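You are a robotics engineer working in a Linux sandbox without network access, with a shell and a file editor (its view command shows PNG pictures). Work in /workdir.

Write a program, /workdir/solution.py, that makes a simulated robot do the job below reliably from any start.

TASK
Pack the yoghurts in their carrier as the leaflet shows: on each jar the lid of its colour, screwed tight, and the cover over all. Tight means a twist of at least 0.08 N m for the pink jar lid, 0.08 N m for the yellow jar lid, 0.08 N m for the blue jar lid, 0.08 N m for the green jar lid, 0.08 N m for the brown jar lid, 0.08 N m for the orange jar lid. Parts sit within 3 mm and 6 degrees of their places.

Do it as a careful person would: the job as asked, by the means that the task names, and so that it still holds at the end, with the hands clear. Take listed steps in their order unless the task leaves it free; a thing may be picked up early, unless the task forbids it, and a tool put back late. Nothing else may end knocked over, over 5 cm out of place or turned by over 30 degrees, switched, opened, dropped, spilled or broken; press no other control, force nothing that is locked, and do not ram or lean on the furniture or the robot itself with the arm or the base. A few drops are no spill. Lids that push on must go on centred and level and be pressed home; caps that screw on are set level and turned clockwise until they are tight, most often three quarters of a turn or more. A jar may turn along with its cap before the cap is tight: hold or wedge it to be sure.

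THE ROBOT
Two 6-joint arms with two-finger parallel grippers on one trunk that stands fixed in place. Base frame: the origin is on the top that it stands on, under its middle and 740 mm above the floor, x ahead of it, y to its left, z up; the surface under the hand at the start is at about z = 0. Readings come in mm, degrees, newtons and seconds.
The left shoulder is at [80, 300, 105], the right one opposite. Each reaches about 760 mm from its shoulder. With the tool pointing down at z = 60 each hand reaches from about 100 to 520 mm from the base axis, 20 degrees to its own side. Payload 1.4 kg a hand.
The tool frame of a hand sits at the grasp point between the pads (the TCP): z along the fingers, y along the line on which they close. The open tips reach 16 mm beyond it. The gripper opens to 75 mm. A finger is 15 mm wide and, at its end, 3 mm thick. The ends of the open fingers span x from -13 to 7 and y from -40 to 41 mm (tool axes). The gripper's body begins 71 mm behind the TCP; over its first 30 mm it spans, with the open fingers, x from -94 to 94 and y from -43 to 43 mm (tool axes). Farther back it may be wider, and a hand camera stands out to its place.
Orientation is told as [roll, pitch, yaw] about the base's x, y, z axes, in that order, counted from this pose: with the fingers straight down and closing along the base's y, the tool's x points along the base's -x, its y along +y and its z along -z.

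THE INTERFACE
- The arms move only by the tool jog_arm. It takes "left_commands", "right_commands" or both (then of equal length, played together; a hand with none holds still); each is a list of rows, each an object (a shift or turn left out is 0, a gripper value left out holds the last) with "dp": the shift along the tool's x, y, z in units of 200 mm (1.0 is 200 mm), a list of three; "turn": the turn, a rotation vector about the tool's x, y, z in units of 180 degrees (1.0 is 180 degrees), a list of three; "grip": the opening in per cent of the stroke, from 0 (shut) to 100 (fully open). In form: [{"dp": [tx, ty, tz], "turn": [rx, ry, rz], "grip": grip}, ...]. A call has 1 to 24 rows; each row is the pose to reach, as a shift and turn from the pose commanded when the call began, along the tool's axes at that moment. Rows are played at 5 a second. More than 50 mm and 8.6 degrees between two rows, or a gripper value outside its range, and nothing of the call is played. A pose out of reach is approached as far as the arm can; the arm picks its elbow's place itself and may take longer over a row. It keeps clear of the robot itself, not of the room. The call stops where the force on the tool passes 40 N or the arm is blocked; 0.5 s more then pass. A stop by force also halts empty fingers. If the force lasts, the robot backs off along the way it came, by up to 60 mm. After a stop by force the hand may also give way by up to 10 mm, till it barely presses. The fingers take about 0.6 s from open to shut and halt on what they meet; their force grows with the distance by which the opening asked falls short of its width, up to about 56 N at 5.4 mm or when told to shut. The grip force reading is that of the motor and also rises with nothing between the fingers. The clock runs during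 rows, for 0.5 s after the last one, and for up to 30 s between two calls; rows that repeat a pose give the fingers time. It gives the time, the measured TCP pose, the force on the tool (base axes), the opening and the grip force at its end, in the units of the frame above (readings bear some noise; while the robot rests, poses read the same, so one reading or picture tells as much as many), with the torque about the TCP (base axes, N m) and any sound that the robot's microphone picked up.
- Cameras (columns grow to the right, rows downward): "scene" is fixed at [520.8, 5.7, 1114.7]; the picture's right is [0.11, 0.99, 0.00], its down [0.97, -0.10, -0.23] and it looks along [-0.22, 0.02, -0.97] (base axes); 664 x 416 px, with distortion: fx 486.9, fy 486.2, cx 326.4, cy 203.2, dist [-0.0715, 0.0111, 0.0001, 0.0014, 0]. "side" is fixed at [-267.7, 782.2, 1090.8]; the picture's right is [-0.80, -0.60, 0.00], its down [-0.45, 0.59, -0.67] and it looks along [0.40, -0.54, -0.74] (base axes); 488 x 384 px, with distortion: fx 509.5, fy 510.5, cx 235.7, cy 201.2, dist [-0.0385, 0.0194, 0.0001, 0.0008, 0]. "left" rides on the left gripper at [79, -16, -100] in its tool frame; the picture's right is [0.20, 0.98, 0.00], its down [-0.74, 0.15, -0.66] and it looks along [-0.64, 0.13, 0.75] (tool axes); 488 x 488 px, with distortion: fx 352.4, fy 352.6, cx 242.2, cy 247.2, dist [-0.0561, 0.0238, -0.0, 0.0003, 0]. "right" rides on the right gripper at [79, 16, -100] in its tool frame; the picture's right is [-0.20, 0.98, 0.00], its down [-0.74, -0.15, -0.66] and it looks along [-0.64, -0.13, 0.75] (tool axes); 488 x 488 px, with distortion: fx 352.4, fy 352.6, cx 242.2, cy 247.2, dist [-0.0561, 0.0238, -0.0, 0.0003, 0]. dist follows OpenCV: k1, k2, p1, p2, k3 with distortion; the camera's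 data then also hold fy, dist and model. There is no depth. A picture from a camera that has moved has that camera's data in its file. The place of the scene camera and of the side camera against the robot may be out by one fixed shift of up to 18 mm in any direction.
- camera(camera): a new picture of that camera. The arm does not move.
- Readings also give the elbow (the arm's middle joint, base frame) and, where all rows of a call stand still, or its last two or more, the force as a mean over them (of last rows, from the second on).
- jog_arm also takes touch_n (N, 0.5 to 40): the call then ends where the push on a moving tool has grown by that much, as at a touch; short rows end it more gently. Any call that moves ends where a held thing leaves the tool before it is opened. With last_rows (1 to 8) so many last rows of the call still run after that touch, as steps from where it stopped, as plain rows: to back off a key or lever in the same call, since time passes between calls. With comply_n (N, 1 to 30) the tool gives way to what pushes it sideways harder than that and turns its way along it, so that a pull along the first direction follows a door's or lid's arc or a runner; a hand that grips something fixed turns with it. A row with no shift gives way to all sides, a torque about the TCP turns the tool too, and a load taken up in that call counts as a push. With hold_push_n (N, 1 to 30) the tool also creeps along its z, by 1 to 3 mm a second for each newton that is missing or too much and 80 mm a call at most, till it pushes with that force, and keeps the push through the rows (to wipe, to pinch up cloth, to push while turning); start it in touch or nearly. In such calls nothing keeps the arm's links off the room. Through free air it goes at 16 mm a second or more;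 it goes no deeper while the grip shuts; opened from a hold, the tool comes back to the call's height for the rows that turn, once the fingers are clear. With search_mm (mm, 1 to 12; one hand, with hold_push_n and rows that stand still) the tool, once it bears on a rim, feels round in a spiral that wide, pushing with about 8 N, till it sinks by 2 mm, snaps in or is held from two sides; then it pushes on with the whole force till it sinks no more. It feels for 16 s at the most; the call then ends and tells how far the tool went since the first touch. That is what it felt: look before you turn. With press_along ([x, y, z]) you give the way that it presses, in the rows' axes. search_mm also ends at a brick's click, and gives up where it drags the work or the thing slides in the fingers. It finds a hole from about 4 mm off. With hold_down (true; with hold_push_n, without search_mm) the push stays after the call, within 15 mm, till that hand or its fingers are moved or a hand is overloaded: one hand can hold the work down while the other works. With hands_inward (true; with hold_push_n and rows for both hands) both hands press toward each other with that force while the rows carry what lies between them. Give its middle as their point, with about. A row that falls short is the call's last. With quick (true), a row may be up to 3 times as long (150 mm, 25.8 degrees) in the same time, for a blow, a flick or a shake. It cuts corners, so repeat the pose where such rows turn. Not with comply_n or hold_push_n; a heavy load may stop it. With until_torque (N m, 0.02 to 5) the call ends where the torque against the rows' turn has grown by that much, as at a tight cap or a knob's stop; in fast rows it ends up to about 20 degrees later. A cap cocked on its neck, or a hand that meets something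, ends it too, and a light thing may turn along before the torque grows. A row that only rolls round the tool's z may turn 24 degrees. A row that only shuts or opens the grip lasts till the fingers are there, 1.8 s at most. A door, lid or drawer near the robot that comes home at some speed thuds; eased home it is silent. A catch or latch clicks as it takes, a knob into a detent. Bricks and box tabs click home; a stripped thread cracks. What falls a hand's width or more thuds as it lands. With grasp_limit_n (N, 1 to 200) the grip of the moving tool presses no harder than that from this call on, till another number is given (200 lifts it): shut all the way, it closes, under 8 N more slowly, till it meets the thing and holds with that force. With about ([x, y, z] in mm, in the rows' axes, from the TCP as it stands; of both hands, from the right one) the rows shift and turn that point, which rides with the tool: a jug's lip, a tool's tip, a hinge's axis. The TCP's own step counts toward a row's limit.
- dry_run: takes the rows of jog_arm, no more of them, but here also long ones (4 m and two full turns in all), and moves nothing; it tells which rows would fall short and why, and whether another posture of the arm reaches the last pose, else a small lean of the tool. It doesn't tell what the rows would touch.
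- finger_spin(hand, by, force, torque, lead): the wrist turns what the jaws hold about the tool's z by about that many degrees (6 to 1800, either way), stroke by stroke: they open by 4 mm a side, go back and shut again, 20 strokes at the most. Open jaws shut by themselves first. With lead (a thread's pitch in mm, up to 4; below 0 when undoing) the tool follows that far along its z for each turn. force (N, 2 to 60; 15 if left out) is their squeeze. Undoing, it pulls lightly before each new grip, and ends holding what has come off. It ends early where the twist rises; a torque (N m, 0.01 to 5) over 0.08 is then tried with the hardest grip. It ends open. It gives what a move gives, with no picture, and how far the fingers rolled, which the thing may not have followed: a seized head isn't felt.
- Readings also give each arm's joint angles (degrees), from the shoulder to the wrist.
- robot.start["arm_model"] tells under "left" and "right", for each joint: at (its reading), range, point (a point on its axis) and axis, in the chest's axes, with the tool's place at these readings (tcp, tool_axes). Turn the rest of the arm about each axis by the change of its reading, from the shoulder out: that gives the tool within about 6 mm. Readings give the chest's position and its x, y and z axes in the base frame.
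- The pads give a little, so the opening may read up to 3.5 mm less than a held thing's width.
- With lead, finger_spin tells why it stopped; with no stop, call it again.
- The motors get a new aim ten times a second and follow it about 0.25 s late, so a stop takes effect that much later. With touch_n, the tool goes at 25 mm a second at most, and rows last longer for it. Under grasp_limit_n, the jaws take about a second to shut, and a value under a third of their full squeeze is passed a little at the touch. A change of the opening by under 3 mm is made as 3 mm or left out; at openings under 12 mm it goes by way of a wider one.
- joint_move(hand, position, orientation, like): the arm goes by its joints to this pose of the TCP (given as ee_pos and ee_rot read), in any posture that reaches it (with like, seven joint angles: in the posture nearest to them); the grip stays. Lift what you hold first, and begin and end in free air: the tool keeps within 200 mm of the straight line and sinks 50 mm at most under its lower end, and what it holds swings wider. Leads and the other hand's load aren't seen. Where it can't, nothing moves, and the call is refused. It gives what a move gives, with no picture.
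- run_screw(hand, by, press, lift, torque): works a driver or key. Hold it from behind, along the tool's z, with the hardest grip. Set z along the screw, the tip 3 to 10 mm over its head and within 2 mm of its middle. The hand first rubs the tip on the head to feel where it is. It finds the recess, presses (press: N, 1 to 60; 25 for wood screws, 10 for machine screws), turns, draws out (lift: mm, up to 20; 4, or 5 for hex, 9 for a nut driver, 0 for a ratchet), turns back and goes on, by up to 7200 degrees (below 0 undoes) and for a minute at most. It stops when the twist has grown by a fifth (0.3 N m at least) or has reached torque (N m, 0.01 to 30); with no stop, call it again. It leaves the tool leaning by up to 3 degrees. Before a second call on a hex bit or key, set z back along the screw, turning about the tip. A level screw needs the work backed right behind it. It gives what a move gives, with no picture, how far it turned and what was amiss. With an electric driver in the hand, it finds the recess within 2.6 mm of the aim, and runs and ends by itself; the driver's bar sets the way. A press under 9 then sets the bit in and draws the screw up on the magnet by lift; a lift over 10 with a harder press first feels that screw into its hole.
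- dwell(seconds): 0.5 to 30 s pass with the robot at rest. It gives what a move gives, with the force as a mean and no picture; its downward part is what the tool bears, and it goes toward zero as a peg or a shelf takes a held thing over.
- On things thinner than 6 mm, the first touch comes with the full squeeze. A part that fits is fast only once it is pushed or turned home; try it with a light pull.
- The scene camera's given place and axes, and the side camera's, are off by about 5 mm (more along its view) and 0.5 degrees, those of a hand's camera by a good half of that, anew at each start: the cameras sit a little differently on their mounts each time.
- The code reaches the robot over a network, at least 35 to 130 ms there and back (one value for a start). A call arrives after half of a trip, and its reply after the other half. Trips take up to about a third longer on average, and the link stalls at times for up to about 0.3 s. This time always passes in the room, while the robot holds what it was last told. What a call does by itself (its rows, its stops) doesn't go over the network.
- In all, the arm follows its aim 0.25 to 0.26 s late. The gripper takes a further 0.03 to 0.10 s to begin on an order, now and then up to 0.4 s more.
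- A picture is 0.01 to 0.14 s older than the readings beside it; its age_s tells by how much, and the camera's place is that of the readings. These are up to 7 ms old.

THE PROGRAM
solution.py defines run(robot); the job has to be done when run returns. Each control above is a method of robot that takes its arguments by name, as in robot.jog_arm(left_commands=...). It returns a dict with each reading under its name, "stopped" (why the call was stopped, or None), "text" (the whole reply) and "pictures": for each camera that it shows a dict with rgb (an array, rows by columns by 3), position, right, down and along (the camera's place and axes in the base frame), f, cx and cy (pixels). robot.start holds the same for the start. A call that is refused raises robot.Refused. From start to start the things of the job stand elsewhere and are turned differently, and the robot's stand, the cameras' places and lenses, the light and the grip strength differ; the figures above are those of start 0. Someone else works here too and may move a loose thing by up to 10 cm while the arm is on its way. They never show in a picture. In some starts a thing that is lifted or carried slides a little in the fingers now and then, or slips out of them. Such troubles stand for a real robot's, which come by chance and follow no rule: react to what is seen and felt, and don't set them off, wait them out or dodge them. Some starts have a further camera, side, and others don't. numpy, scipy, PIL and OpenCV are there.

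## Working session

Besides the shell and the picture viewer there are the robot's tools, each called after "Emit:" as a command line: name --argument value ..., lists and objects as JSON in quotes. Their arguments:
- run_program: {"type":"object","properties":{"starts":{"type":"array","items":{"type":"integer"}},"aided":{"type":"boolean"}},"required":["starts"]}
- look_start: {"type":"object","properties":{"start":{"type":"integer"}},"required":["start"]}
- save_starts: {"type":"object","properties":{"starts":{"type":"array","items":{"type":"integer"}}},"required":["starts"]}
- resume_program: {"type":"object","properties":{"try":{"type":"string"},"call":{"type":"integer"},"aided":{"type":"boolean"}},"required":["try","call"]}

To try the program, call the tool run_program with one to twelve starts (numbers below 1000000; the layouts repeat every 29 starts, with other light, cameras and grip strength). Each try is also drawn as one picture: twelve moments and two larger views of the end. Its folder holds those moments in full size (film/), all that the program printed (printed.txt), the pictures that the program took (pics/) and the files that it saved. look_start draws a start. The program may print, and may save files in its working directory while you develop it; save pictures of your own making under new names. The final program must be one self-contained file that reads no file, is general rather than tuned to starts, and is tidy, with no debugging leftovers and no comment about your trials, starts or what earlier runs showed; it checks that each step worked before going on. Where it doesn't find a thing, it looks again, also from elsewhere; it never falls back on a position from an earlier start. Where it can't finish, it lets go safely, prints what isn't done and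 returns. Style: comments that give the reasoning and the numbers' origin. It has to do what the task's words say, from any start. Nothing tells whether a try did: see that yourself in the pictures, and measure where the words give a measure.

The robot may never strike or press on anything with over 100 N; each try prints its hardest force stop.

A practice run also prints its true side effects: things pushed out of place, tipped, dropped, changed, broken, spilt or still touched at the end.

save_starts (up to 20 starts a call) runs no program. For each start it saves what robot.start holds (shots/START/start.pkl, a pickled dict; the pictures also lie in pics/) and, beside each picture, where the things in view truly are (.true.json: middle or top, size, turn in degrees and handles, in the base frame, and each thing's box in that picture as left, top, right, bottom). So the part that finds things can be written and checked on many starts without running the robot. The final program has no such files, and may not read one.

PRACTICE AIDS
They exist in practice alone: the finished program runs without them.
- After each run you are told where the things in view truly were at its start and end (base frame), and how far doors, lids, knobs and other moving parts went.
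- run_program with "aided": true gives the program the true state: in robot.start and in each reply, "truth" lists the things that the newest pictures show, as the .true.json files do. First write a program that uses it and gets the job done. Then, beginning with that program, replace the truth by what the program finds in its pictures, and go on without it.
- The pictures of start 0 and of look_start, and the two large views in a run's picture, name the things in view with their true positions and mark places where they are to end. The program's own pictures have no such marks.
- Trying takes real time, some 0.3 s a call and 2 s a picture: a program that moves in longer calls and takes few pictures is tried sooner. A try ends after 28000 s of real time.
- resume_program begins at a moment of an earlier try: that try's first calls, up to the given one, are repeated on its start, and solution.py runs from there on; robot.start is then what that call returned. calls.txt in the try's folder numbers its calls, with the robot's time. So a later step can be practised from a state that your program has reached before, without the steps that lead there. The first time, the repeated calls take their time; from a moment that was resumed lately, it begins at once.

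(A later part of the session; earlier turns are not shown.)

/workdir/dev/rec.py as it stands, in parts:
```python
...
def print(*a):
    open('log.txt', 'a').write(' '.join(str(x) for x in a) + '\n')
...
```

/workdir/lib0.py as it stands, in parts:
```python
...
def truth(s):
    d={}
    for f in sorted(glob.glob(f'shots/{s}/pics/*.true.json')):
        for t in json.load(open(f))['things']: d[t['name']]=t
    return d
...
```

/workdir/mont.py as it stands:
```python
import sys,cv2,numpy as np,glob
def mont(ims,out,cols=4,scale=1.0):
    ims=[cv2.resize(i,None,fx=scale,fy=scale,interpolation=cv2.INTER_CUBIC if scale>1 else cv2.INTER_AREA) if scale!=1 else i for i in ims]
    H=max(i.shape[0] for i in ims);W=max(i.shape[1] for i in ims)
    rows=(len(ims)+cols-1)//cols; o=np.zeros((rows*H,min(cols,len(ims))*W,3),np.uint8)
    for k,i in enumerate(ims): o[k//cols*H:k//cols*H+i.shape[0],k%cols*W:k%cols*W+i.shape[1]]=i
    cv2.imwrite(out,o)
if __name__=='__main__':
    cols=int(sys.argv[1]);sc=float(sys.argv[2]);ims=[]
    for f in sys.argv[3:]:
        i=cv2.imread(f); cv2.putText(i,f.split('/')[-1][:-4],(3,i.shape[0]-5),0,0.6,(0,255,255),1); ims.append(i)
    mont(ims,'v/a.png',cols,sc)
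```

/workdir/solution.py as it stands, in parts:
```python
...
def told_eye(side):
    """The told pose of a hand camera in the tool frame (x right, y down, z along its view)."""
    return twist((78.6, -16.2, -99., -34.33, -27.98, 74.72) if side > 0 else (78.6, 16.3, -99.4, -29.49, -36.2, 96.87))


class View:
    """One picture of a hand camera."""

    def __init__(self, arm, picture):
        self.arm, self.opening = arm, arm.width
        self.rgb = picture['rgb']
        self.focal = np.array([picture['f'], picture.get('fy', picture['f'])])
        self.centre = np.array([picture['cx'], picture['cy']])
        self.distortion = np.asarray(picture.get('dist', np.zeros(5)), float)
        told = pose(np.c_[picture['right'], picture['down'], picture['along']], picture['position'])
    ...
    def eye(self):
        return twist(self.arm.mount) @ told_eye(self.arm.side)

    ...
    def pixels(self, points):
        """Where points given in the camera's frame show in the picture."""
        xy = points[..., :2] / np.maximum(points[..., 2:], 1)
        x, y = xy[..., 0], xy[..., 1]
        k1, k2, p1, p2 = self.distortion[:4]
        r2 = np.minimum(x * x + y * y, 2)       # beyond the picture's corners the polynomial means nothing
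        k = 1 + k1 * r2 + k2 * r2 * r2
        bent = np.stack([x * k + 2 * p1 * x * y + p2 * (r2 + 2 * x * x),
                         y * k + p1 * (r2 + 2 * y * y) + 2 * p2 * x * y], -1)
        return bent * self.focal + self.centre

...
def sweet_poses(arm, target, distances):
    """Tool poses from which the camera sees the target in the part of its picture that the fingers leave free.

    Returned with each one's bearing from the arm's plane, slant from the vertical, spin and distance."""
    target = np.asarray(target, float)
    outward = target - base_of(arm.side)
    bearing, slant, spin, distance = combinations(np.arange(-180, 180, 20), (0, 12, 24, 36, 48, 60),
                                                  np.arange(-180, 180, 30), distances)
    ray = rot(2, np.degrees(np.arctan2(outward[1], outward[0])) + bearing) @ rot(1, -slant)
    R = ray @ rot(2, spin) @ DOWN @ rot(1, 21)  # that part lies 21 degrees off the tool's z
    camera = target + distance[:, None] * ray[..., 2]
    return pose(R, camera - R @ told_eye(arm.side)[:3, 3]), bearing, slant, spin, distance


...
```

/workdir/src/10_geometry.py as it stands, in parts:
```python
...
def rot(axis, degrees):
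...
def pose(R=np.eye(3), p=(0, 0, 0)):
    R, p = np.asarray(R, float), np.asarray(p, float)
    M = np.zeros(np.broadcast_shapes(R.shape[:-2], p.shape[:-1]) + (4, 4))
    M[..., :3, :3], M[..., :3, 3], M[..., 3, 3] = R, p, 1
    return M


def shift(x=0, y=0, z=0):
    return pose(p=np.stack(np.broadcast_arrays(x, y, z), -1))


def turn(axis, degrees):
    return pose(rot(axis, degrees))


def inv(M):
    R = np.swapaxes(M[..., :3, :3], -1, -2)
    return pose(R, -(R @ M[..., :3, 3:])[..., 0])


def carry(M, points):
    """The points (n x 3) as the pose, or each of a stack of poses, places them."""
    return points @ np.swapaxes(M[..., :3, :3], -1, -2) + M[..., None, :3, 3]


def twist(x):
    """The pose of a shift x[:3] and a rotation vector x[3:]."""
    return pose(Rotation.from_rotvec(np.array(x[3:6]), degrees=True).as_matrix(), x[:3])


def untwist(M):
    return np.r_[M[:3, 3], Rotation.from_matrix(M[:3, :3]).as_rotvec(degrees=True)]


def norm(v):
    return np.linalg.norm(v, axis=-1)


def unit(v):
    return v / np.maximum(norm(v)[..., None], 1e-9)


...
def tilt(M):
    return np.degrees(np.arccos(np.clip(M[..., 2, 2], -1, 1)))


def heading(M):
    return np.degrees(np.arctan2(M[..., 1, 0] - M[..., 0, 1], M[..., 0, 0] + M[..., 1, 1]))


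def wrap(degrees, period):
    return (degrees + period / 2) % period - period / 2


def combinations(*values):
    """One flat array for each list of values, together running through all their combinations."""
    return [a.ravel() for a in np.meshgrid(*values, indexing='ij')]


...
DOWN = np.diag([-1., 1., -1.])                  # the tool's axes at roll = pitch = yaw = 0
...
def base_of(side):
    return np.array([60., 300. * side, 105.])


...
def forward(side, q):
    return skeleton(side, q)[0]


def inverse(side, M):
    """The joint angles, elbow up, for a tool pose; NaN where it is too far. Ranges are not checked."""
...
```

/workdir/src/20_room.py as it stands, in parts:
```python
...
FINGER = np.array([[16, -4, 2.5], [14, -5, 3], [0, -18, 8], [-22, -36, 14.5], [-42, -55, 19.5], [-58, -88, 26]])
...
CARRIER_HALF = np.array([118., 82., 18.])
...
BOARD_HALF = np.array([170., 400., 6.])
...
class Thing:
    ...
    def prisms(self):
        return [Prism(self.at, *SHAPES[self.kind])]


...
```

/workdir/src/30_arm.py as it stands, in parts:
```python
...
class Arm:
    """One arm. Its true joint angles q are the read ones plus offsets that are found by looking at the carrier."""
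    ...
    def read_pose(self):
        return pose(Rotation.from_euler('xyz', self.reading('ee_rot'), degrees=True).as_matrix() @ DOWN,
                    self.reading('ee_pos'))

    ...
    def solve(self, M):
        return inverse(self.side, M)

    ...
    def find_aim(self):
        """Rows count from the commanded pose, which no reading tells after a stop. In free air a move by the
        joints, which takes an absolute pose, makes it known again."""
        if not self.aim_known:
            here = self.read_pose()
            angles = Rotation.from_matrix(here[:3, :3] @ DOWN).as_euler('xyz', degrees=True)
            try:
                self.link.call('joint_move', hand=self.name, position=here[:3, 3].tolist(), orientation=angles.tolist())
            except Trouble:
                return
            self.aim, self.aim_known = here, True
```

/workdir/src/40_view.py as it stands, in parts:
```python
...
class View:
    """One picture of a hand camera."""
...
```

View /workdir/v/a.png

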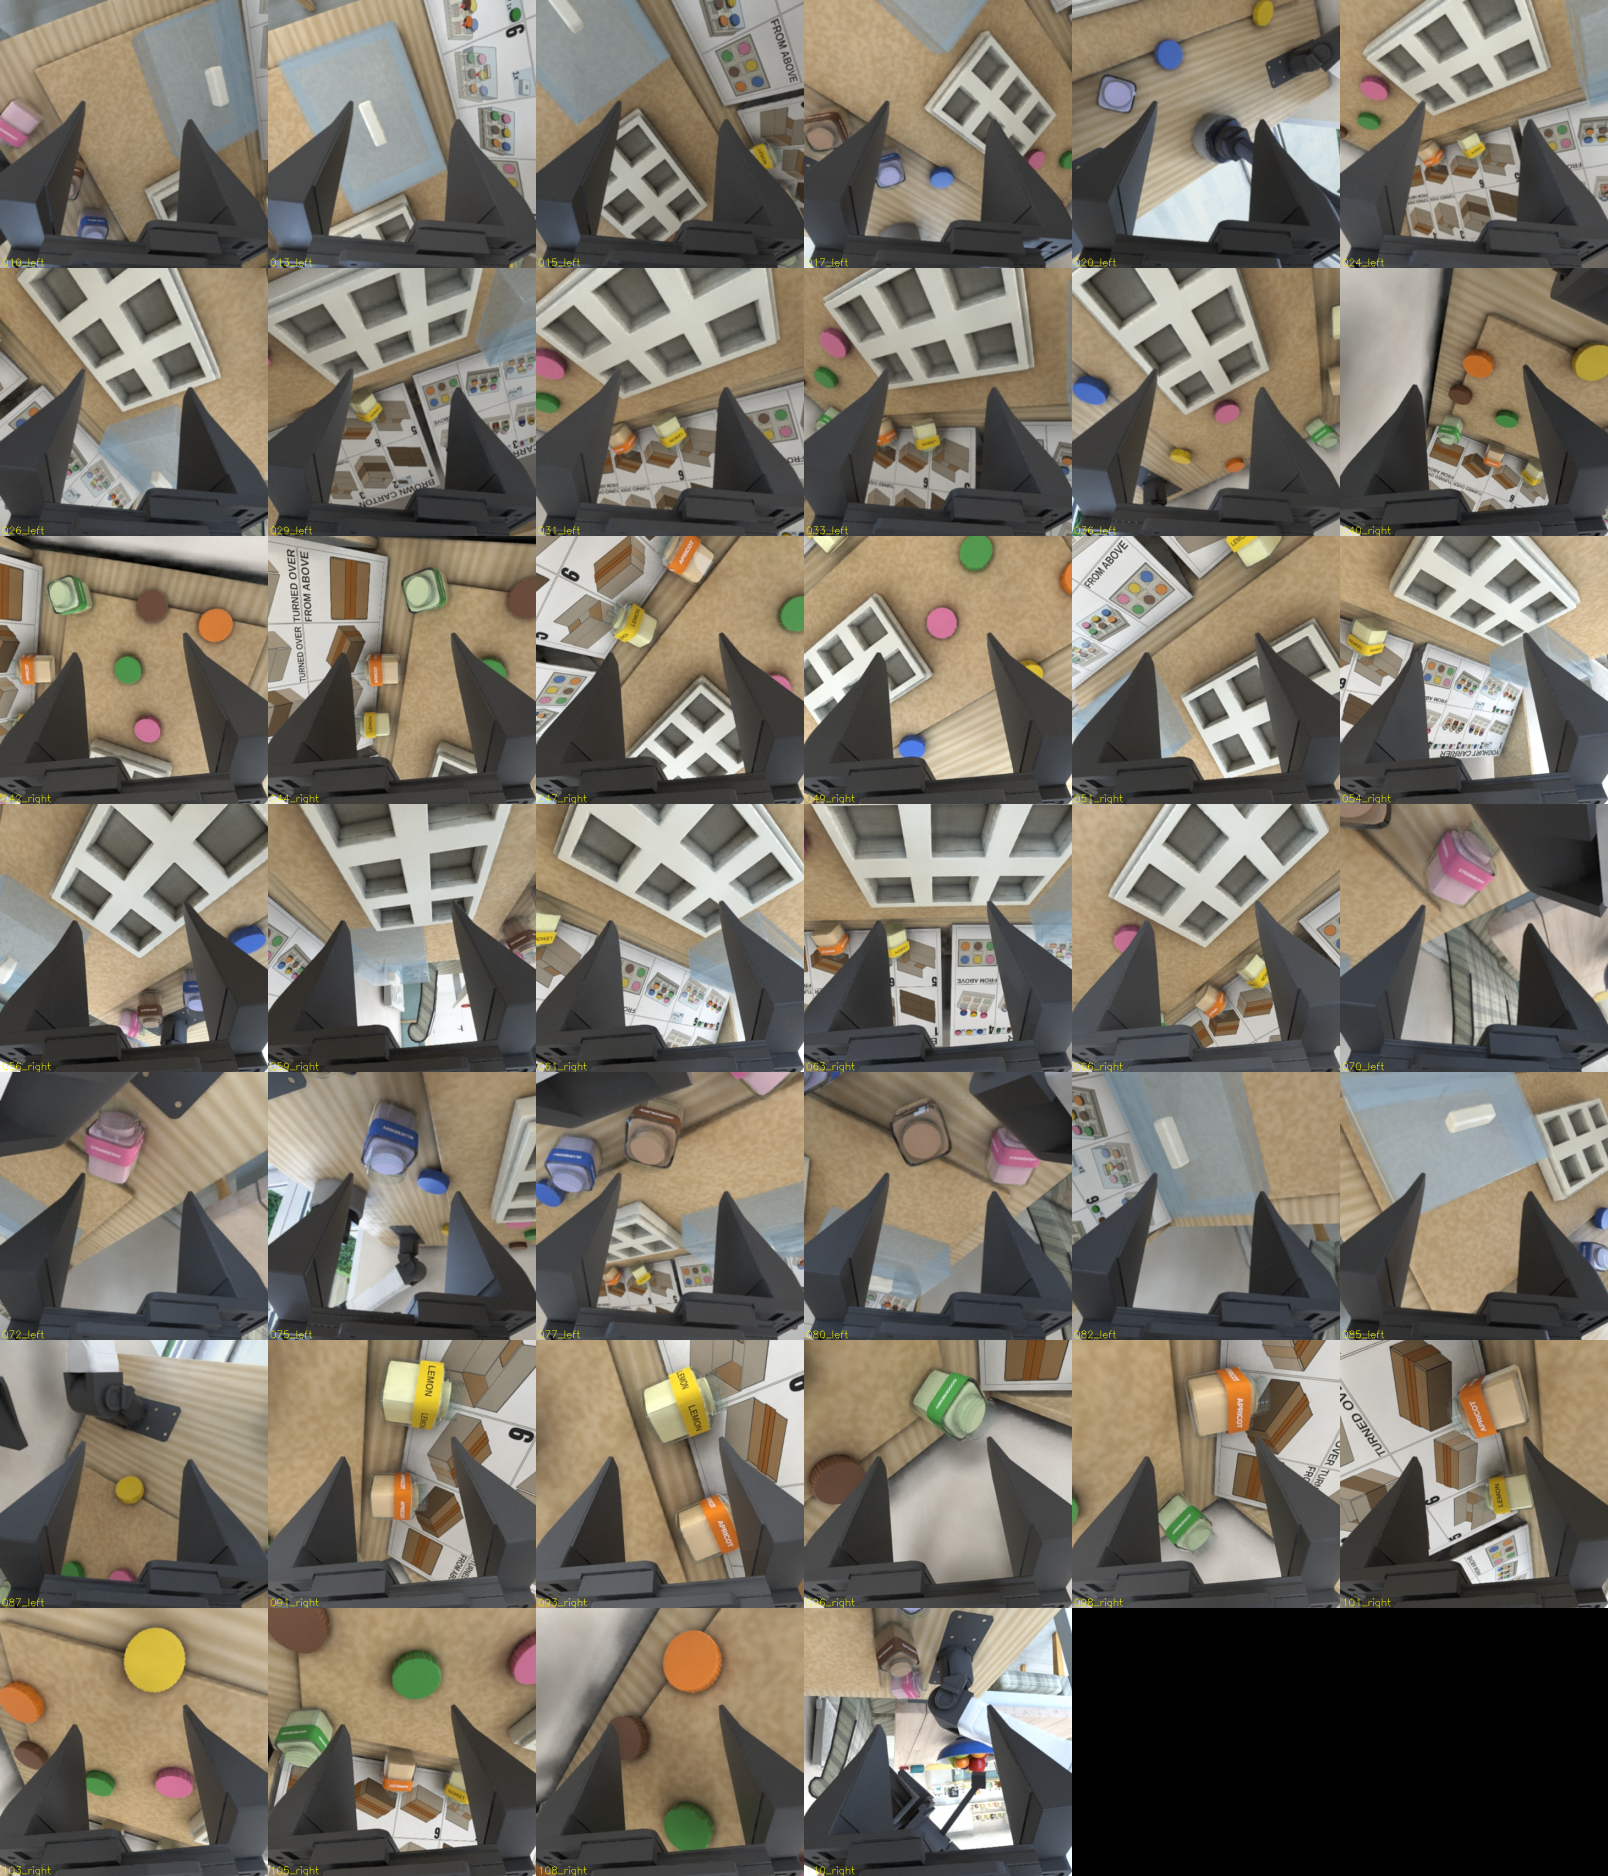

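```bash
cd /workdir && cat > dl.py <<'E'
"""offline loader"""
import glob,pickle,sys,time,os
for _f in sorted(glob.glob('/workdir/src/*.py')): exec(compile(open(_f).read(),_f,'exec'))
from mont import mont
np.set_printoptions(precision=2,suppress=True,linewidth=220)
class FakeLink:
    def __init__(s,r): s.readings=dict(r)
class Run: pass
def load(d):
    rec=pickle.load(open(d+'/rec.pkl','rb')); link=FakeLink(rec[0]['reply']); arms={h:Arm(link,h) for h in('left','right')}
    o=Run(); o.arms=arms; o.views=[]; o.rec=rec; o.truth={}; o.dir=d; o.link=link
    for k,e in enumerate(rec):
        if 'reply' not in e: continue
        link.readings.update(e['reply'])
        for t in e['reply'].get('truth') or []: o.truth[t['name']]=t
        for c,p in e['pics'].items():
            if c in arms and k:
                v=View(arms[c],dict(p,rgb=cv2.imdecode(p['rgb'],1))); v.tag=e.get('tag',''); v.k=k; v.truth=dict(o.truth); v.cal=e['cal'][c]
                v.q_ee=inverse(arms[c].side,arms[c].read_pose()); o.views.append(v)
    return o
def bgr(v): return np.ascontiguousarray(v.rgb[...,::-1])
def dots(im,uv,c=(0,0,255),s=1,r=1):
    for p in np.reshape(uv,(-1,2)):
        if np.isfinite(p).all() and abs(p).max()<5000: cv2.circle(im,tuple(int(x) for x in np.round(((p+.5)*s-.5)*16)),int(16*r),c,-1,cv2.LINE_AA,4)
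    return im
def big(im,s): return cv2.resize(im,None,fx=s,fy=s,interpolation=cv2.INTER_CUBIC)
E
cat > t1.py <<'E'
from dl import *
ims=[]
for s in 15,19,23:
    r=load(f'runs/011_start{s}')
    for h in 'left','right':
        V=[v for v in r.views if v.arm.name==h and v.tag=='carrier']
        g=np.percentile([v.rgb for v in V],70,axis=0).astype(np.uint8)
        ims.append(big(np.ascontiguousarray(g[160:280,120:380,::-1]),3))
        print(np.std([v.q_read-v.q_ee for v in V],0),V[0].opening)
mont(ims,'v/a.png',2)
E
python3 t1.py
```

```text
[0.05 0.07 0.12 0.07 0.05 0.06] 75.0
[0.05 0.06 0.13 0.11 0.07 0.04] 75.0
[0.08 0.09 0.13 0.09 0.03 0.09] 75.0
[0.04 0.08 0.13 0.11 0.07 0.06] 75.0
[0.1  0.07 0.09 0.07 0.11 0.03] 75.0
[0.04 0.08 0.17 0.06 0.05 0.06] 75.0
```

View /workdir/v/a.png

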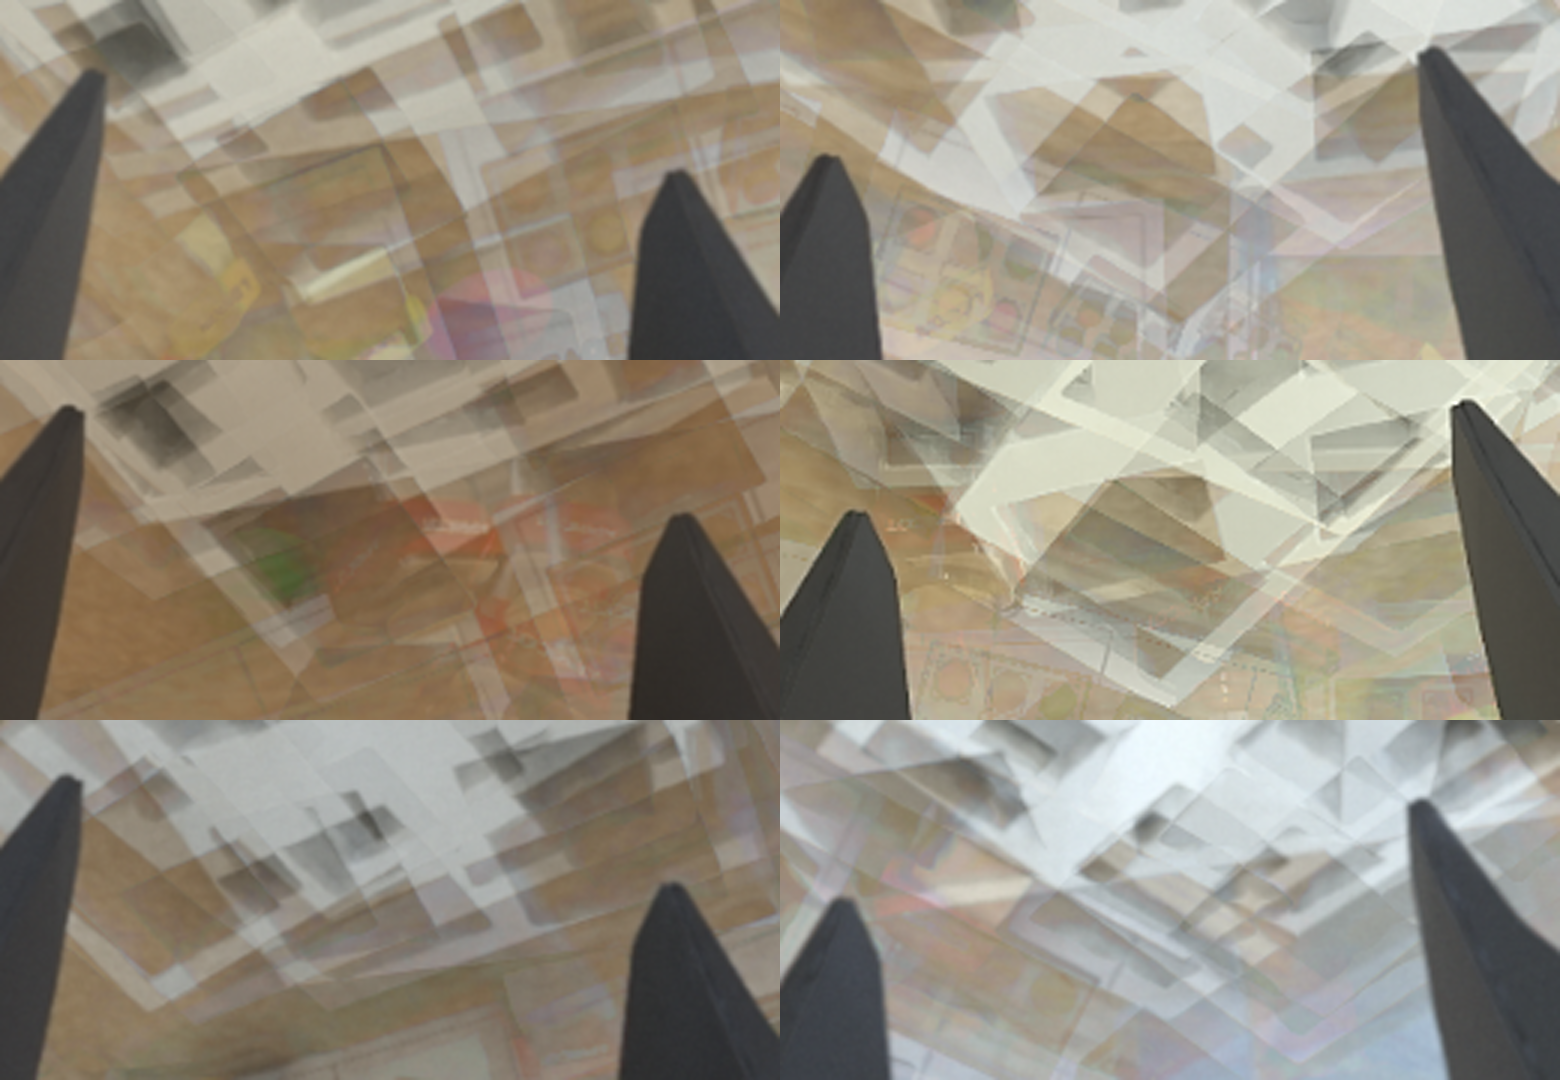

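```bash
cd /workdir && cat > src/40_view.py <<'E'


# ---------------------------------------------------------------- pictures

def told_eye(side):
    """The told pose of a hand camera in the tool frame (x right, y down, z along its view)."""
    return twist((78.6, -16.2, -99., -34.33, -27.98, 74.72) if side > 0 else (78.6, 16.3, -99.4, -29.49, -36.2, 96.87))


def sample(image, pixels):
    flat = np.clip(pixels.reshape(-1, 2), -1, 4000).astype(np.float32)
    count = len(flat)
    flat = np.resize(flat, (count // 1000 + 1, 1000, 2))        # remap takes no very long rows
    values = cv2.remap(image, flat, None, cv2.INTER_LINEAR, borderMode=cv2.BORDER_REPLICATE)
    return values.reshape((-1,) + image.shape[2:])[:count].reshape(pixels.shape[:-1] + image.shape[2:])


class View:
    """One picture of a hand camera."""

    def __init__(self, arm, picture):
        self.arm, self.opening = arm, arm.width
        self.rgb = picture['rgb']
        self.focal = np.array([picture['f'], picture.get('fy', picture['f'])])
        self.centre = np.array([picture['cx'], picture['cy']])
        self.distortion = np.asarray(picture.get('dist', np.zeros(5)), float)
        told = pose(np.c_[picture['right'], picture['down'], picture['along']], picture['position'])
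        self.q_read = inverse(arm.side, told @ inv(told_eye(arm.side)))
        self.update()

    def update(self):
        """Works out what depends on the arm's calibration."""
        self.eye = twist(self.arm.mount) @ told_eye(self.arm.side)
        self.tool = forward(self.arm.side, self.q_read + self.arm.offsets)
        self.at = self.tool @ self.eye
        self.maps = {}

    def pixels(self, points):
        """Where points given in the camera's frame show in the picture."""
        xy = points[..., :2] / np.maximum(points[..., 2:], 1)
        x, y = xy[..., 0], xy[..., 1]
        k1, k2, p1, p2 = self.distortion[:4]
        r2 = np.minimum(x * x + y * y, 2)       # beyond the picture's corners the polynomial means nothing
        k = 1 + k1 * r2 + k2 * r2 * r2
        bent = np.stack([x * k + 2 * p1 * x * y + p2 * (r2 + 2 * x * x),
                         y * k + p1 * (r2 + 2 * y * y) + 2 * p2 * x * y], -1)
        return np.where(points[..., 2:] > 1, bent * self.focal + self.centre, -1000.)

    def project(self, points):
        return self.pixels((points - self.at[:3, 3]) @ self.at[:3, :3])

    def rays(self, pixels):
        K = np.array([[self.focal[0], 0, self.centre[0]], [0, self.focal[1], self.centre[1]], [0, 0, 1]])
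        xy = cv2.undistortPoints(np.reshape(pixels, (-1, 1, 2)).astype(float), K, self.distortion)[:, 0]
        return np.c_[xy, np.ones(len(xy))] @ self.at[:3, :3].T

    def on_level(self, pixels, z):
        """The points at height z that show at these pixels."""
        rays = self.rays(pixels)
        return self.at[:3, 3] + rays * ((z - self.at[2, 3]) / np.minimum(rays[:, 2], -1e-3))[:, None]

    def cached(self, key, make):
        if key not in self.maps:
            self.maps[key] = make()
        return self.maps[key]

    def hand_mask(self):
        """1 where the picture shows the room, 0 on the fingers, their rail and the picture's rim."""
        mask = np.zeros(self.rgb.shape[:2], np.uint8)
        mask[2:-2, 2:-2] = 1
        parts = [np.array([(x, sign * (self.opening / 2 + y), z) for z, least, thickness in pair
                           for x in (least, FINGER_EDGE) for y in (0, thickness)])
                 for sign in (-1, 1) for pair in zip(FINGER[:-1], FINGER[1:])]
        parts.append(np.array(combinations((-94, 12), (-62, 62), (-66, -100))).T)
        for corners in parts:
            seen = self.pixels(carry(inv(self.eye), corners))
            hull = cv2.convexHull(np.round(seen).astype(np.int32))
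            cv2.fillConvexPoly(mask, hull, 0)
            cv2.polylines(mask, [hull], True, 0, 5 if self.arm.mount.any() else 24)
        return mask.astype(np.float32)

    @property
    def free(self):
        return self.cached('free', self.hand_mask)

    @property
    def lightness(self):
        """High on white things only, whatever the exposure: the log of the weakest colour."""
        return self.cached('lightness', lambda: np.log(cv2.GaussianBlur(
            self.rgb.min(2).astype(np.float32), (0, 0), .7) + 20))


def sweet_poses(arm, target, distances):
    """Tool poses from which the camera sees the target in the part of its picture that the fingers leave free.

    Returned with each one's bearing from the arm's plane, slant from the vertical, spin and distance."""
    target = np.asarray(target, float)
    outward = target - base_of(arm.side)
    bearing, slant, spin, distance = combinations(np.arange(-180, 180, 20), (0, 12, 24, 36, 48, 60),
                                                  np.arange(-180, 180, 30), distances)
    ray = rot(2, np.degrees(np.arctan2(outward[1], outward[0])) + bearing) @ rot(1, -slant)
    R = ray @ rot(2, spin) @ DOWN @ rot(1, 21)  # that part lies 21 degrees off the tool's z
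    camera = target + distance[:, None] * ray[..., 2]
    return pose(R, camera - R @ told_eye(arm.side)[:3, 3]), bearing, slant, spin, distance


# ---------------------------------------------------------------- fitting a shape's edges to pictures

class Edges:
    """Points on edges of a shape, in its own frame, with each edge's direction and a way toward the side on which
    the image is high. A step of less than `least` in the image counts as no edge."""

    def __init__(self, points, along, inward, image, least, weight=1.):
        self.points, self.along, self.inward = points, along, inward
        self.image, self.least, self.weight = image, least, weight


def hidden(view, points, prisms):
    """Which points lie behind one of the prisms."""
    way = view.at[:3, 3] - points
    probes = points[:, None] + unit(way)[:, None] * np.minimum(np.arange(4, 170, 6), norm(way)[:, None])[..., None]
    result = np.zeros(len(points), bool)
    low, high = probes.min((0, 1), initial=1e9), probes.max((0, 1), initial=-1e9)
    for prism in prisms:
        bounds = prism.bounds()
        if (bounds[0] < high).all() and (bounds[1] > low).all():
            result |= (prism.distance(probes) < 1.5).any(1)
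    return result


def seek_edges(view, at, edges, reach, prisms):
    """Looks across each edge for the steepest step within reach (pixels).

    Gives the points that can be seen, the pixels of their steps, the normals there, and which have a step."""
    points = carry(at, edges.points)
    pixels = view.project(points)
    along = unit(view.project(points + edges.along @ at[:3, :3].T) - pixels)
    normals = along[:, ::-1] * [1, -1]
    inward = view.project(points + edges.inward @ at[:3, :3].T) - pixels
    normals *= np.where((inward * normals).sum(1) < 0, -1, 1)[:, None]
    pitch = max(.5, reach / 8)
    offsets = np.arange(-round(reach / pitch) - 3, round(reach / pitch) + 4) * pitch
    across = pixels[:, None] + offsets[:, None] * normals[:, None]
    free = sample(view.free, across) > .99
    seen = free[:, abs(offsets) < 2.1].all(1) & ~hidden(view, points, prisms)
    profile = sample(edges.image, across)
    steps = (profile[:, 4:] - profile[:, :-4]) * (free[:, 4:] & free[:, :-4])
    offsets = offsets[2:-2]
    k = 1 + (steps * (1 - .4 * (offsets / reach) ** 2))[:, 1:-1].argmax(1)          # prefer the nearer of two steps
    before, peak, after = (steps[np.arange(len(k)), k + d] for d in (-1, 0, 1))
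    offset = offsets[k] + pitch * np.clip(.5 * (before - after) / np.minimum(before - 2 * peak + after, -1e-6), -1, 1)
    return edges.points[seen], (pixels + offset[:, None] * normals)[seen], normals[seen], (peak > edges.least)[seen]


NUDGES = np.array([twist(x) for x in np.r_[np.zeros((1, 6)), .1 * np.eye(6)]])


def snap(at, views, outline, reaches, prior=None, prisms=()):
    """Moves a pose until the shape's edges lie on steps in the views, searching ever less far (reaches, in mm).

    outline(at, view) lists the shape's Edges; prior(poses) gives further residuals, in standard deviations.
    Returns the pose, and for each view how many edge points lie on a step and how many can be seen."""
    for reach in reaches:
        found = []
        for view in views:
            scale = view.focal[0] / max(norm(at[:3, 3] - view.at[:3, 3]), 60)       # pixels per mm
            far = max(reach * scale, 2)
            found += [(view, far, edges.weight, *seek_edges(view, at, edges, far, prisms))
                      for edges in outline(at, view) if len(edges.points)]
        for _ in range(3):
            near = at @ NUDGES
            rows = [np.zeros((7, 0)) if prior is None else prior(near)]
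            for view, far, weight, points, steps, normals, good in found:
                miss = ((view.project(carry(near, points[good])) - steps[good]) * normals[good]).sum(-1)
                # Errors along an edge are alike, so a point is trusted to 1.5 pixels only; far ones are outliers.
                rows.append(miss * weight / 1.5 / np.sqrt(1 + (miss[0] / (.25 * far)) ** 2))
            rows = np.concatenate(rows, 1)
            slopes = (rows[1:] - rows[0]) / .1
            at = at @ twist(-np.linalg.solve(slopes @ slopes.T + .004 * np.eye(6), slopes @ rows[0]))
    support = np.zeros((len(views), 2))
    for view, far, weight, points, steps, normals, good in found:
        miss = ((view.project(carry(at, points)) - steps) * normals).sum(-1)
        support[views.index(view)] += weight * np.array([(good & (abs(miss) < .6 * far)).sum(), len(points)])
    return at, support


def rectangle(half_x, half_y, z, spacing, middle=(0, 0)):
    """Points along a level rectangle's sides, with the outward normals there."""
    points, normals = [], []
    for normal in np.array([(1, 0), (-1, 0), (0, 1), (0, -1)]):
        half = abs(normal[::-1]) @ (half_x, half_y)
        for t in np.linspace(5 - half, half - 5, max(int(2 * half / spacing), 2)):
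            points.append((*(middle + normal * (half_x, half_y) + t * abs(normal[::-1])), z))
            normals.append((*normal, 0.))
    return np.array(points), np.array(normals)


UP = np.array([0., 0., 1.])
E
cat > src/45_carrier.py <<'E'


# ---------------------------------------------------------------- the carrier, and calibration on it
# Measured in pictures: a 224 x 152 top with six square pockets, on a base that is 6 mm wider all round.

POCKET_HALF, POCKET_FLOOR, LEDGE = 26.1, -12., 8.
CARRIER_TOP = np.array([112., 76., 18.])
# The leaflet's "from above" picture: pink, yellow, blue in the far row, green, brown, orange in the near one.
POCKETS = {'pink': (-76, 40), 'yellow': (0, 40), 'blue': (76, 40),
           'green': (-76, -40), 'brown': (0, -40), 'orange': (76, -40)}
POCKET_RIMS = [np.concatenate(part) for part in
               zip(*(rectangle(POCKET_HALF, POCKET_HALF, CARRIER_TOP[2], 8, middle) for middle in POCKETS.values()))]
TOP_RIM = rectangle(*CARRIER_TOP, 12)
FOOT_RIM = rectangle(*CARRIER_HALF[:2], -CARRIER_HALF[2], 12)
CARRIER_Z = 2 * BOARD_HALF[2] + CARRIER_HALF[2]


def facing(at, view, points, normals):
    """The cosine between each normal and the way to the camera."""
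    return (unit(carry(inv(at), view.at[None, :3, 3]) - points) * normals).sum(-1)


def carrier_outline(at, view):
    points, normals = POCKET_RIMS
    edges = [Edges(points, np.cross(normals, UP), normals, view.lightness, .035)]
    points, normals = TOP_RIM
    edges.append(Edges(points, np.cross(normals, UP), -normals, view.lightness, .035))
    return edges


def carrier_guesses(view, count):
    """Poses at which the picture, flattened onto the level of the carrier's top, looks most like that top."""
    cell, half = 5., 28
    x, y = np.meshgrid(np.arange(40, 760, cell), np.arange(-520, 520, cell), indexing='ij')
    pixels = view.project(np.stack([x, y, np.full_like(x, CARRIER_Z + CARRIER_TOP[2])], -1))
    free = (sample(view.free, pixels) > .5).astype(np.float32)
    flat = sample(cv2.GaussianBlur(view.lightness, (0, 0), 2), pixels) * free
    grid = np.stack(np.meshgrid(*[np.arange(-half, half + 1) * cell] * 2, indexing='ij'), -1)
    guesses = []
    for yaw in np.arange(-160, 20, 6):
        u, v = np.moveaxis(abs(grid @ rot(2, yaw)[:2, :2]), -1, 0)
        inside = ((u < 112) & (v < 76)).astype(np.float32)
        white = inside * ~((abs(wrap(u, 76)) < 25) & (abs(v - 40) < 25))
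        area, bright, total, on_white, squares = (
            cv2.filter2D(image, -1, kernel, borderType=cv2.BORDER_CONSTANT) for image, kernel in
            ((free, inside), (free, white), (flat, inside), (flat, white), (flat * flat, inside)))
        area = np.maximum(area, 1)
        spread = np.maximum(squares - total ** 2 / area, 0) + .005 * area
        match = (on_white - total * bright / area) / np.sqrt(spread * np.maximum(bright - bright ** 2 / area, 1))
        match *= np.sqrt(area / inside.sum())
        peaks = np.argwhere((match == cv2.dilate(match, np.ones((9, 9)))) & (match > .25))
        guesses += [(match[i, j], x[i, j], y[i, j], yaw) for i, j in peaks]
    chosen = []
    for guess in sorted(guesses, reverse=True):
        if len(chosen) < count and all(np.hypot(guess[1] - c[1], guess[2] - c[2]) > 20 or
                                       abs(wrap(guess[3] - c[3], 180)) > 8 for c in chosen):
            chosen.append(guess)
    return [shift(x, y, CARRIER_Z) @ turn(2, yaw) for _, x, y, yaw in chosen]


def see_carrier(view, expected=None, prisms=()):
    """The carrier's pose as this view shows it, or None."""
    def fit(guess, reaches):
        at, support = snap(guess, [view], carrier_outline, reaches, prisms=prisms)
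        on_steps, seen = support[0]
        plausible = tilt(at) < 12 and abs(at[2, 3] - CARRIER_Z) < 45 and on_steps > max(45, .7 * seen)
        return (3 * on_steps - 2 * seen, at) if plausible else (0, None)

    if expected is not None:
        at = fit(expected, (5, 3, 1.5, 1, 1))[1]
        if at is not None:
            return at
    fits = [fit(guess, (16, 12, 8, 5, 3, 1.5, 1)) for guess in carrier_guesses(view, 8)]
    return max(fits, key=lambda f: f[0], default=(0, None))[1]
E
cat > t1.py <<'E'
from dl import *
ims=[]
for s in 15,19,23:
    r=load(f'runs/011_start{s}'); t0=time.time()
    for v in r.views:
        if v.tag not in('carrier','survey'): continue
        at=see_carrier(v); im=bgr(v); im[v.free==0]//=2
        if at is not None:
            _,sup=snap(at,[v],carrier_outline,(1,))
            print(s,v.k,v.tag,at[:3,3],'%.1f %.1f'%(heading(at),tilt(at)),sup[0])
            for e in carrier_outline(at,v): dots(im,v.project(carry(at,e.points)),r=1.5)
        elif v.tag=='carrier': print(s,v.k,'none')
        if s==19: ims.append(im)
    print(time.time()-t0)
mont(ims,'v/a.png',6,.55)
E
python3 t1.py
```

```text
15 13 survey [363.37  24.33  28.75] -90.5 2.3 [87. 90.]
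15 15 survey [359.45  22.45  23.97] -90.6 2.1 [137. 145.]
15 20 carrier [364.16  27.22  27.88] -90.4 2.1 [165. 175.]
15 22 carrier [360.85  29.48  27.45] -90.2 2.1 [139. 153.]
15 24 carrier [363.2   31.63  26.41] -90.4 2.1 [159. 167.]
15 26 carrier [365.72  28.55  28.6 ] -90.5 2.2 [142. 152.]
15 28 carrier [365.95  26.76  29.99] -90.2 2.3 [161. 167.]
15 30 carrier [362.39  23.7   27.24] -90.6 2.2 [142. 155.]
15 39 survey [378.94  42.33  40.16] -93.5 3.5 [57. 57.]
15 41 survey [372.94  33.85  40.82] -93.4 3.9 [108. 114.]
15 43 survey [368.29  40.97  35.57] -93.0 4.5 [79. 84.]
15 45 carrier [362.75  31.12  34.  ] -93.6 3.7 [172. 180.]
15 47 carrier [362.81  31.3   31.57] -93.8 3.2 [134. 145.]
15 49 carrier [364.4   28.46  35.67] -93.7 3.2 [143. 143.]
15 51 carrier [361.04  31.63  32.69] -93.9 3.1 [147. 153.]
15 53 carrier [359.75  33.05  32.03] -93.7 3.7 [149. 150.]
15 55 carrier [361.34  33.73  34.62] -94.2 3.3 [132. 155.]
10.154200077056885
19 13 survey [364.81  26.05  34.82] -88.2 1.3 [82. 84.]
19 15 survey [368.75  35.84  35.82] -88.1 0.9 [161. 162.]
19 20 carrier [353.53  34.69  30.97] -87.9 0.5 [166. 178.]
19 22 carrier [353.88  28.68  31.38] -88.0 0.3 [148. 156.]
19 24 carrier [353.6   27.31  37.05] -88.8 2.1 [158. 163.]
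19 26 carrier [351.16  30.52  32.03] -88.0 0.3 [145. 155.]
19 28 carrier [349.08  32.53  29.01] -88.4 1.9 [157. 163.]
19 30 carrier [356.32  33.83  35.05] -88.3 0.8 [124. 144.]
19 41 survey [349.63  43.66  49.84] -91.1 3.8 [93. 93.]
19 43 survey [353.5   38.8   41.46] -91.3 3.8 [68. 71.]
19 45 carrier [351.39  41.77  45.19] -91.4 3.8 [170. 184.]
19 47 carrier [352.86  41.78  39.93] -91.1 4.0 [160. 162.]
19 49 carrier [353.22  35.44  39.68] -91.4 4.0 [149. 150.]
19 51 carrier [349.73  41.25  38.22] -91.2 3.9 [155. 155.]
19 53 carrier [345.77  44.77  41.36] -91.3 3.9 [146. 147.]
19 55 carrier [353.14  44.31  42.05] -91.4 3.8 [138. 143.]
9.07875680923462
23 13 survey [317.24  39.41  31.15] 0.0 2.1 [74. 74.]
23 15 survey [318.96  37.23  35.82] 0.1 1.7 [139. 149.]
23 20 carrier [317.03  37.76  33.07] 0.2 1.2 [169. 181.]
23 22 carrier [313.92  34.52  32.53] 0.1 1.2 [135. 157.]
23 24 carrier [313.13  32.89  35.43] -0.6 1.4 [141. 143.]
23 26 carrier [314.54  36.54  32.84] 0.1 1.3 [134. 147.]
23 28 carrier [313.34  38.93  29.32] 0.0 1.0 [142. 151.]
23 30 carrier [317.83  34.28  35.42] -0.1 1.9 [147. 158.]
23 41 survey [308.41  55.22  37.27] -0.1 2.4 [77. 77.]
23 45 carrier [316.03  52.92  36.26] 0.1 2.8 [174. 181.]
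23 47 carrier [307.52  56.79  34.41] 0.4 2.6 [152. 167.]
23 49 carrier [314.33  51.81  36.27] 0.1 2.8 [166. 175.]
23 51 carrier [314.35  50.65  35.42] 0.1 2.6 [134. 152.]
23 53 carrier [310.52  51.87  35.51] 0.3 3.1 [145. 160.]
23 55 carrier [312.79  44.85  34.52] -0.0 2.7 [143. 155.]
9.49042558670044
```

View /workdir/v/a.png

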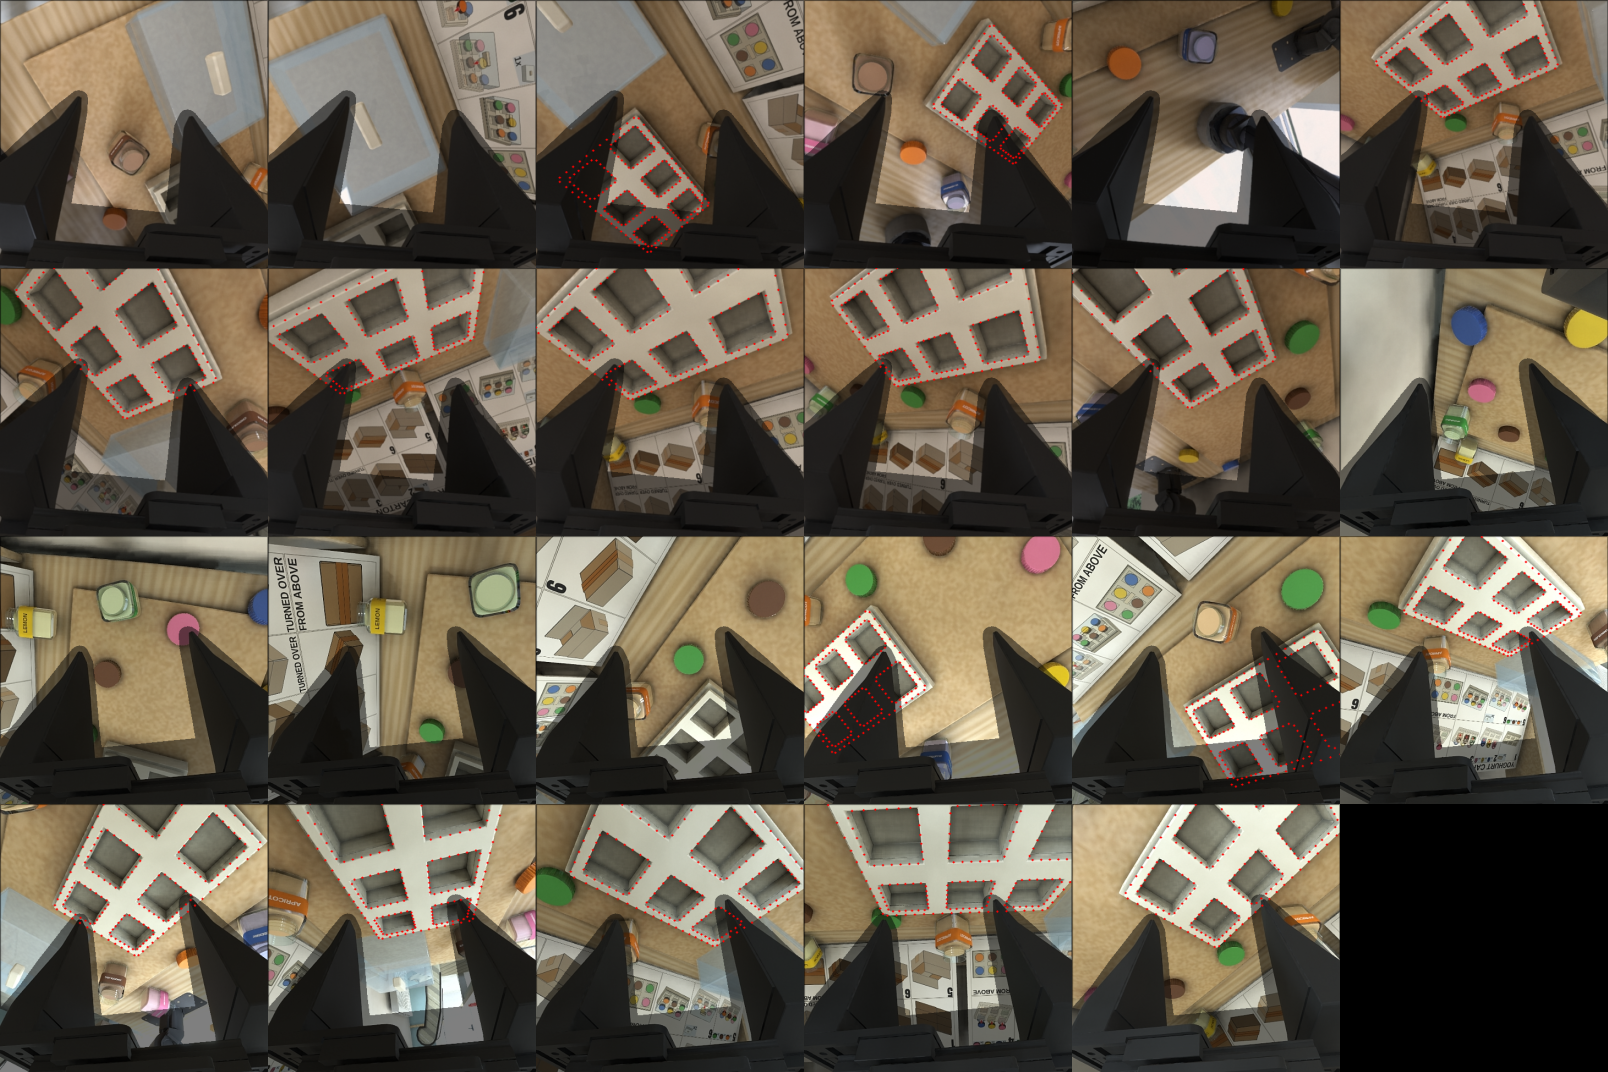

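```bash
cd /workdir && sed -i 's/combinations((-94, 12), (-62, 62), (-66, -100))/combinations((-94, 9), (-62, 62), (-70, -100))/' src/40_view.py && cat > t2.py <<'E'
from dl import *
SIG=np.r_[[2.]*6,[3.]*3,[.3]*3]
def tips(V):
    g=np.percentile([cv2.GaussianBlur(v.rgb.astype(np.float32).mean(2),(0,0),.6) for v in V],75,axis=0); v=V[0]; out=[]
    for sign in(-1,1):
        c=v.pixels(carry(inv(told_eye(v.arm.side)),np.array([[6,sign*38.7,16.],[6,sign*41,0.]])))
        x,y=np.round(c[0]).astype(int); w=big(g[y-30:y+50,x-35:x+35].astype(np.float32),4)
        dark=np.percentile(w,8); thr=dark+.45*(np.median(w[:60])-dark)
        n,lab=cv2.connectedComponents((w<thr).astype(np.uint8)); k=np.bincount(lab[-20:][lab[-20:]>0]).argmax()
        ys,xs=np.nonzero(lab==k); top=ys<ys.min()+20
        out.append([x-35+(xs[top].mean()+.5)/4-.5,y-30+(ys[top].mean()+.5)/4-.5])
    return np.array(out)
if __name__=='__main__':
  TP=[]
  for s in 15,19,23:
    r=load(f'runs/011_start{s}'); O=[]
    for v in r.views:
        if v.tag in('carrier','survey'):
            at=see_carrier(v)
            if at is not None and snap(at,[v],carrier_outline,(1,))[1][0,0]>100: O.append((v,inv(v.at)@at,at))
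    c0=O[0][2]
    for mode in 0,1,.5:
        def f(z):
            C=c0*0+pose(rot(2,heading(c0)),[*c0[:2,3],30])@twist(z[24:]*[30,30,.5,.15,.15,5]); o=[]
            for v,rel,_ in O:
                x=z[:12]*SIG if v.arm.side>0 else z[12:24]*SIG
                A=forward(v.arm.side,v.q_read*(1-mode)+mode*v.q_ee+x[:6])@twist(x[6:])@told_eye(v.arm.side)@rel
                o.append(untwist(inv(C)@A)/[.5,.5,.5,.15,.15,.1])
            f.C=C; return np.r_[np.ravel(o),z]
        res=least_squares(f,np.zeros(30)); f(res.x)
        print(s,mode,'rms',np.sqrt((res.fun[:-30].reshape(-1,6)**2).mean(0))*[.5,.5,.5,.15,.15,.1],f.C[:3,3],'%.1f'%heading(f.C))
        if mode==0:
            sd=np.sqrt(np.diag(np.linalg.inv(res.jac.T@res.jac)))
            for h,z,e in(('left',res.x[:12],sd[:12]),('right',res.x[12:24],sd[12:24])):
                x=z*SIG; V=[v for v in r.views if v.arm.name==h and v.tag=='carrier']; px=tips(V); v=V[0]
                v.at=twist(x[6:])@told_eye(v.arm.side); d=v.rays(px); P=v.at[:3,3]+d*((15-v.at[2,3])/d[:,2])[:,None]
                print('  ',h,x,'sd',(e*SIG)[6:9],'tips',P.ravel())
E
python3 t2.py
```

```text
15 0 rms [0.53 0.62 0.51 0.18 0.15 0.14] [364.62  25.12  29.48] -90.6
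   left [-1.16  0.76 -1.12  0.31  1.68  0.57  1.04 -3.49 -1.49 -0.17  0.12  0.01] sd [0.26 0.35 0.76] tips [ 15.89 -35.09  15.     4.52  39.04  15.  ]
   right [ 0.38  0.63 -0.64  1.13 -1.83  3.43 -3.09  2.14  1.79 -0.24 -0.04 -0.09] sd [0.26 0.34 0.79] tips [  5.33 -38.93  15.     5.16  39.36  15.  ]
15 1 rms [0.59 0.61 0.44 0.17 0.15 0.14] [364.27  25.39  29.57] -90.6
15 0.5 rms [0.56 0.61 0.47 0.17 0.15 0.14] [364.45  25.25  29.53] -90.6
19 0 rms [0.46 0.27 0.58 0.15 0.15 0.13] [346.54  17.88  29.9 ] -92.7
   left [-0.69  0.48 -0.23 -0.22 -2.01 -3.47 -3.4  -1.19  1.53 -0.35 -0.14  0.09] sd [0.26 0.33 0.76] tips [  4.91 -39.75  15.     4.52  39.48  15.  ]
   right [-1.37  0.91 -0.54  3.91 -0.37  0.1  -3.03 -1.81  2.46 -0.16  0.05  0.01] sd [0.35 0.38 1.01] tips [  5.53 -38.73  15.     5.66  39.25  15.  ]
19 1 rms [0.46 0.2  0.59 0.14 0.14 0.11] [347.27  17.45  29.88] -92.6
19 0.5 rms [0.45 0.23 0.59 0.14 0.14 0.12] [346.9   17.67  29.89] -92.7
23 0 rms [0.4  0.44 0.48 0.18 0.15 0.16] [307.98  33.62  29.83] 0.0
   left [ 0.46  0.42 -0.19  0.85 -1.72 -0.09 -1.49 -0.8   1.83 -0.15 -0.19  0.01] sd [0.29 0.37 0.95] tips [  5.43 -39.6   15.     4.88  38.86  15.  ]
   right [-0.73  0.51 -0.16  2.22 -0.65  0.77  3.    3.96 -0.94  0.09  0.33 -0.05] sd [0.34 0.41 0.98] tips [  5.39 -38.31  15.     5.23  39.94  15.  ]
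23 1 rms [0.47 0.41 0.51 0.16 0.13 0.14] [307.67  32.44  29.85] -0.1
23 0.5 rms [0.41 0.4  0.49 0.17 0.14 0.15] [307.82  33.03  29.84] -0.1
```

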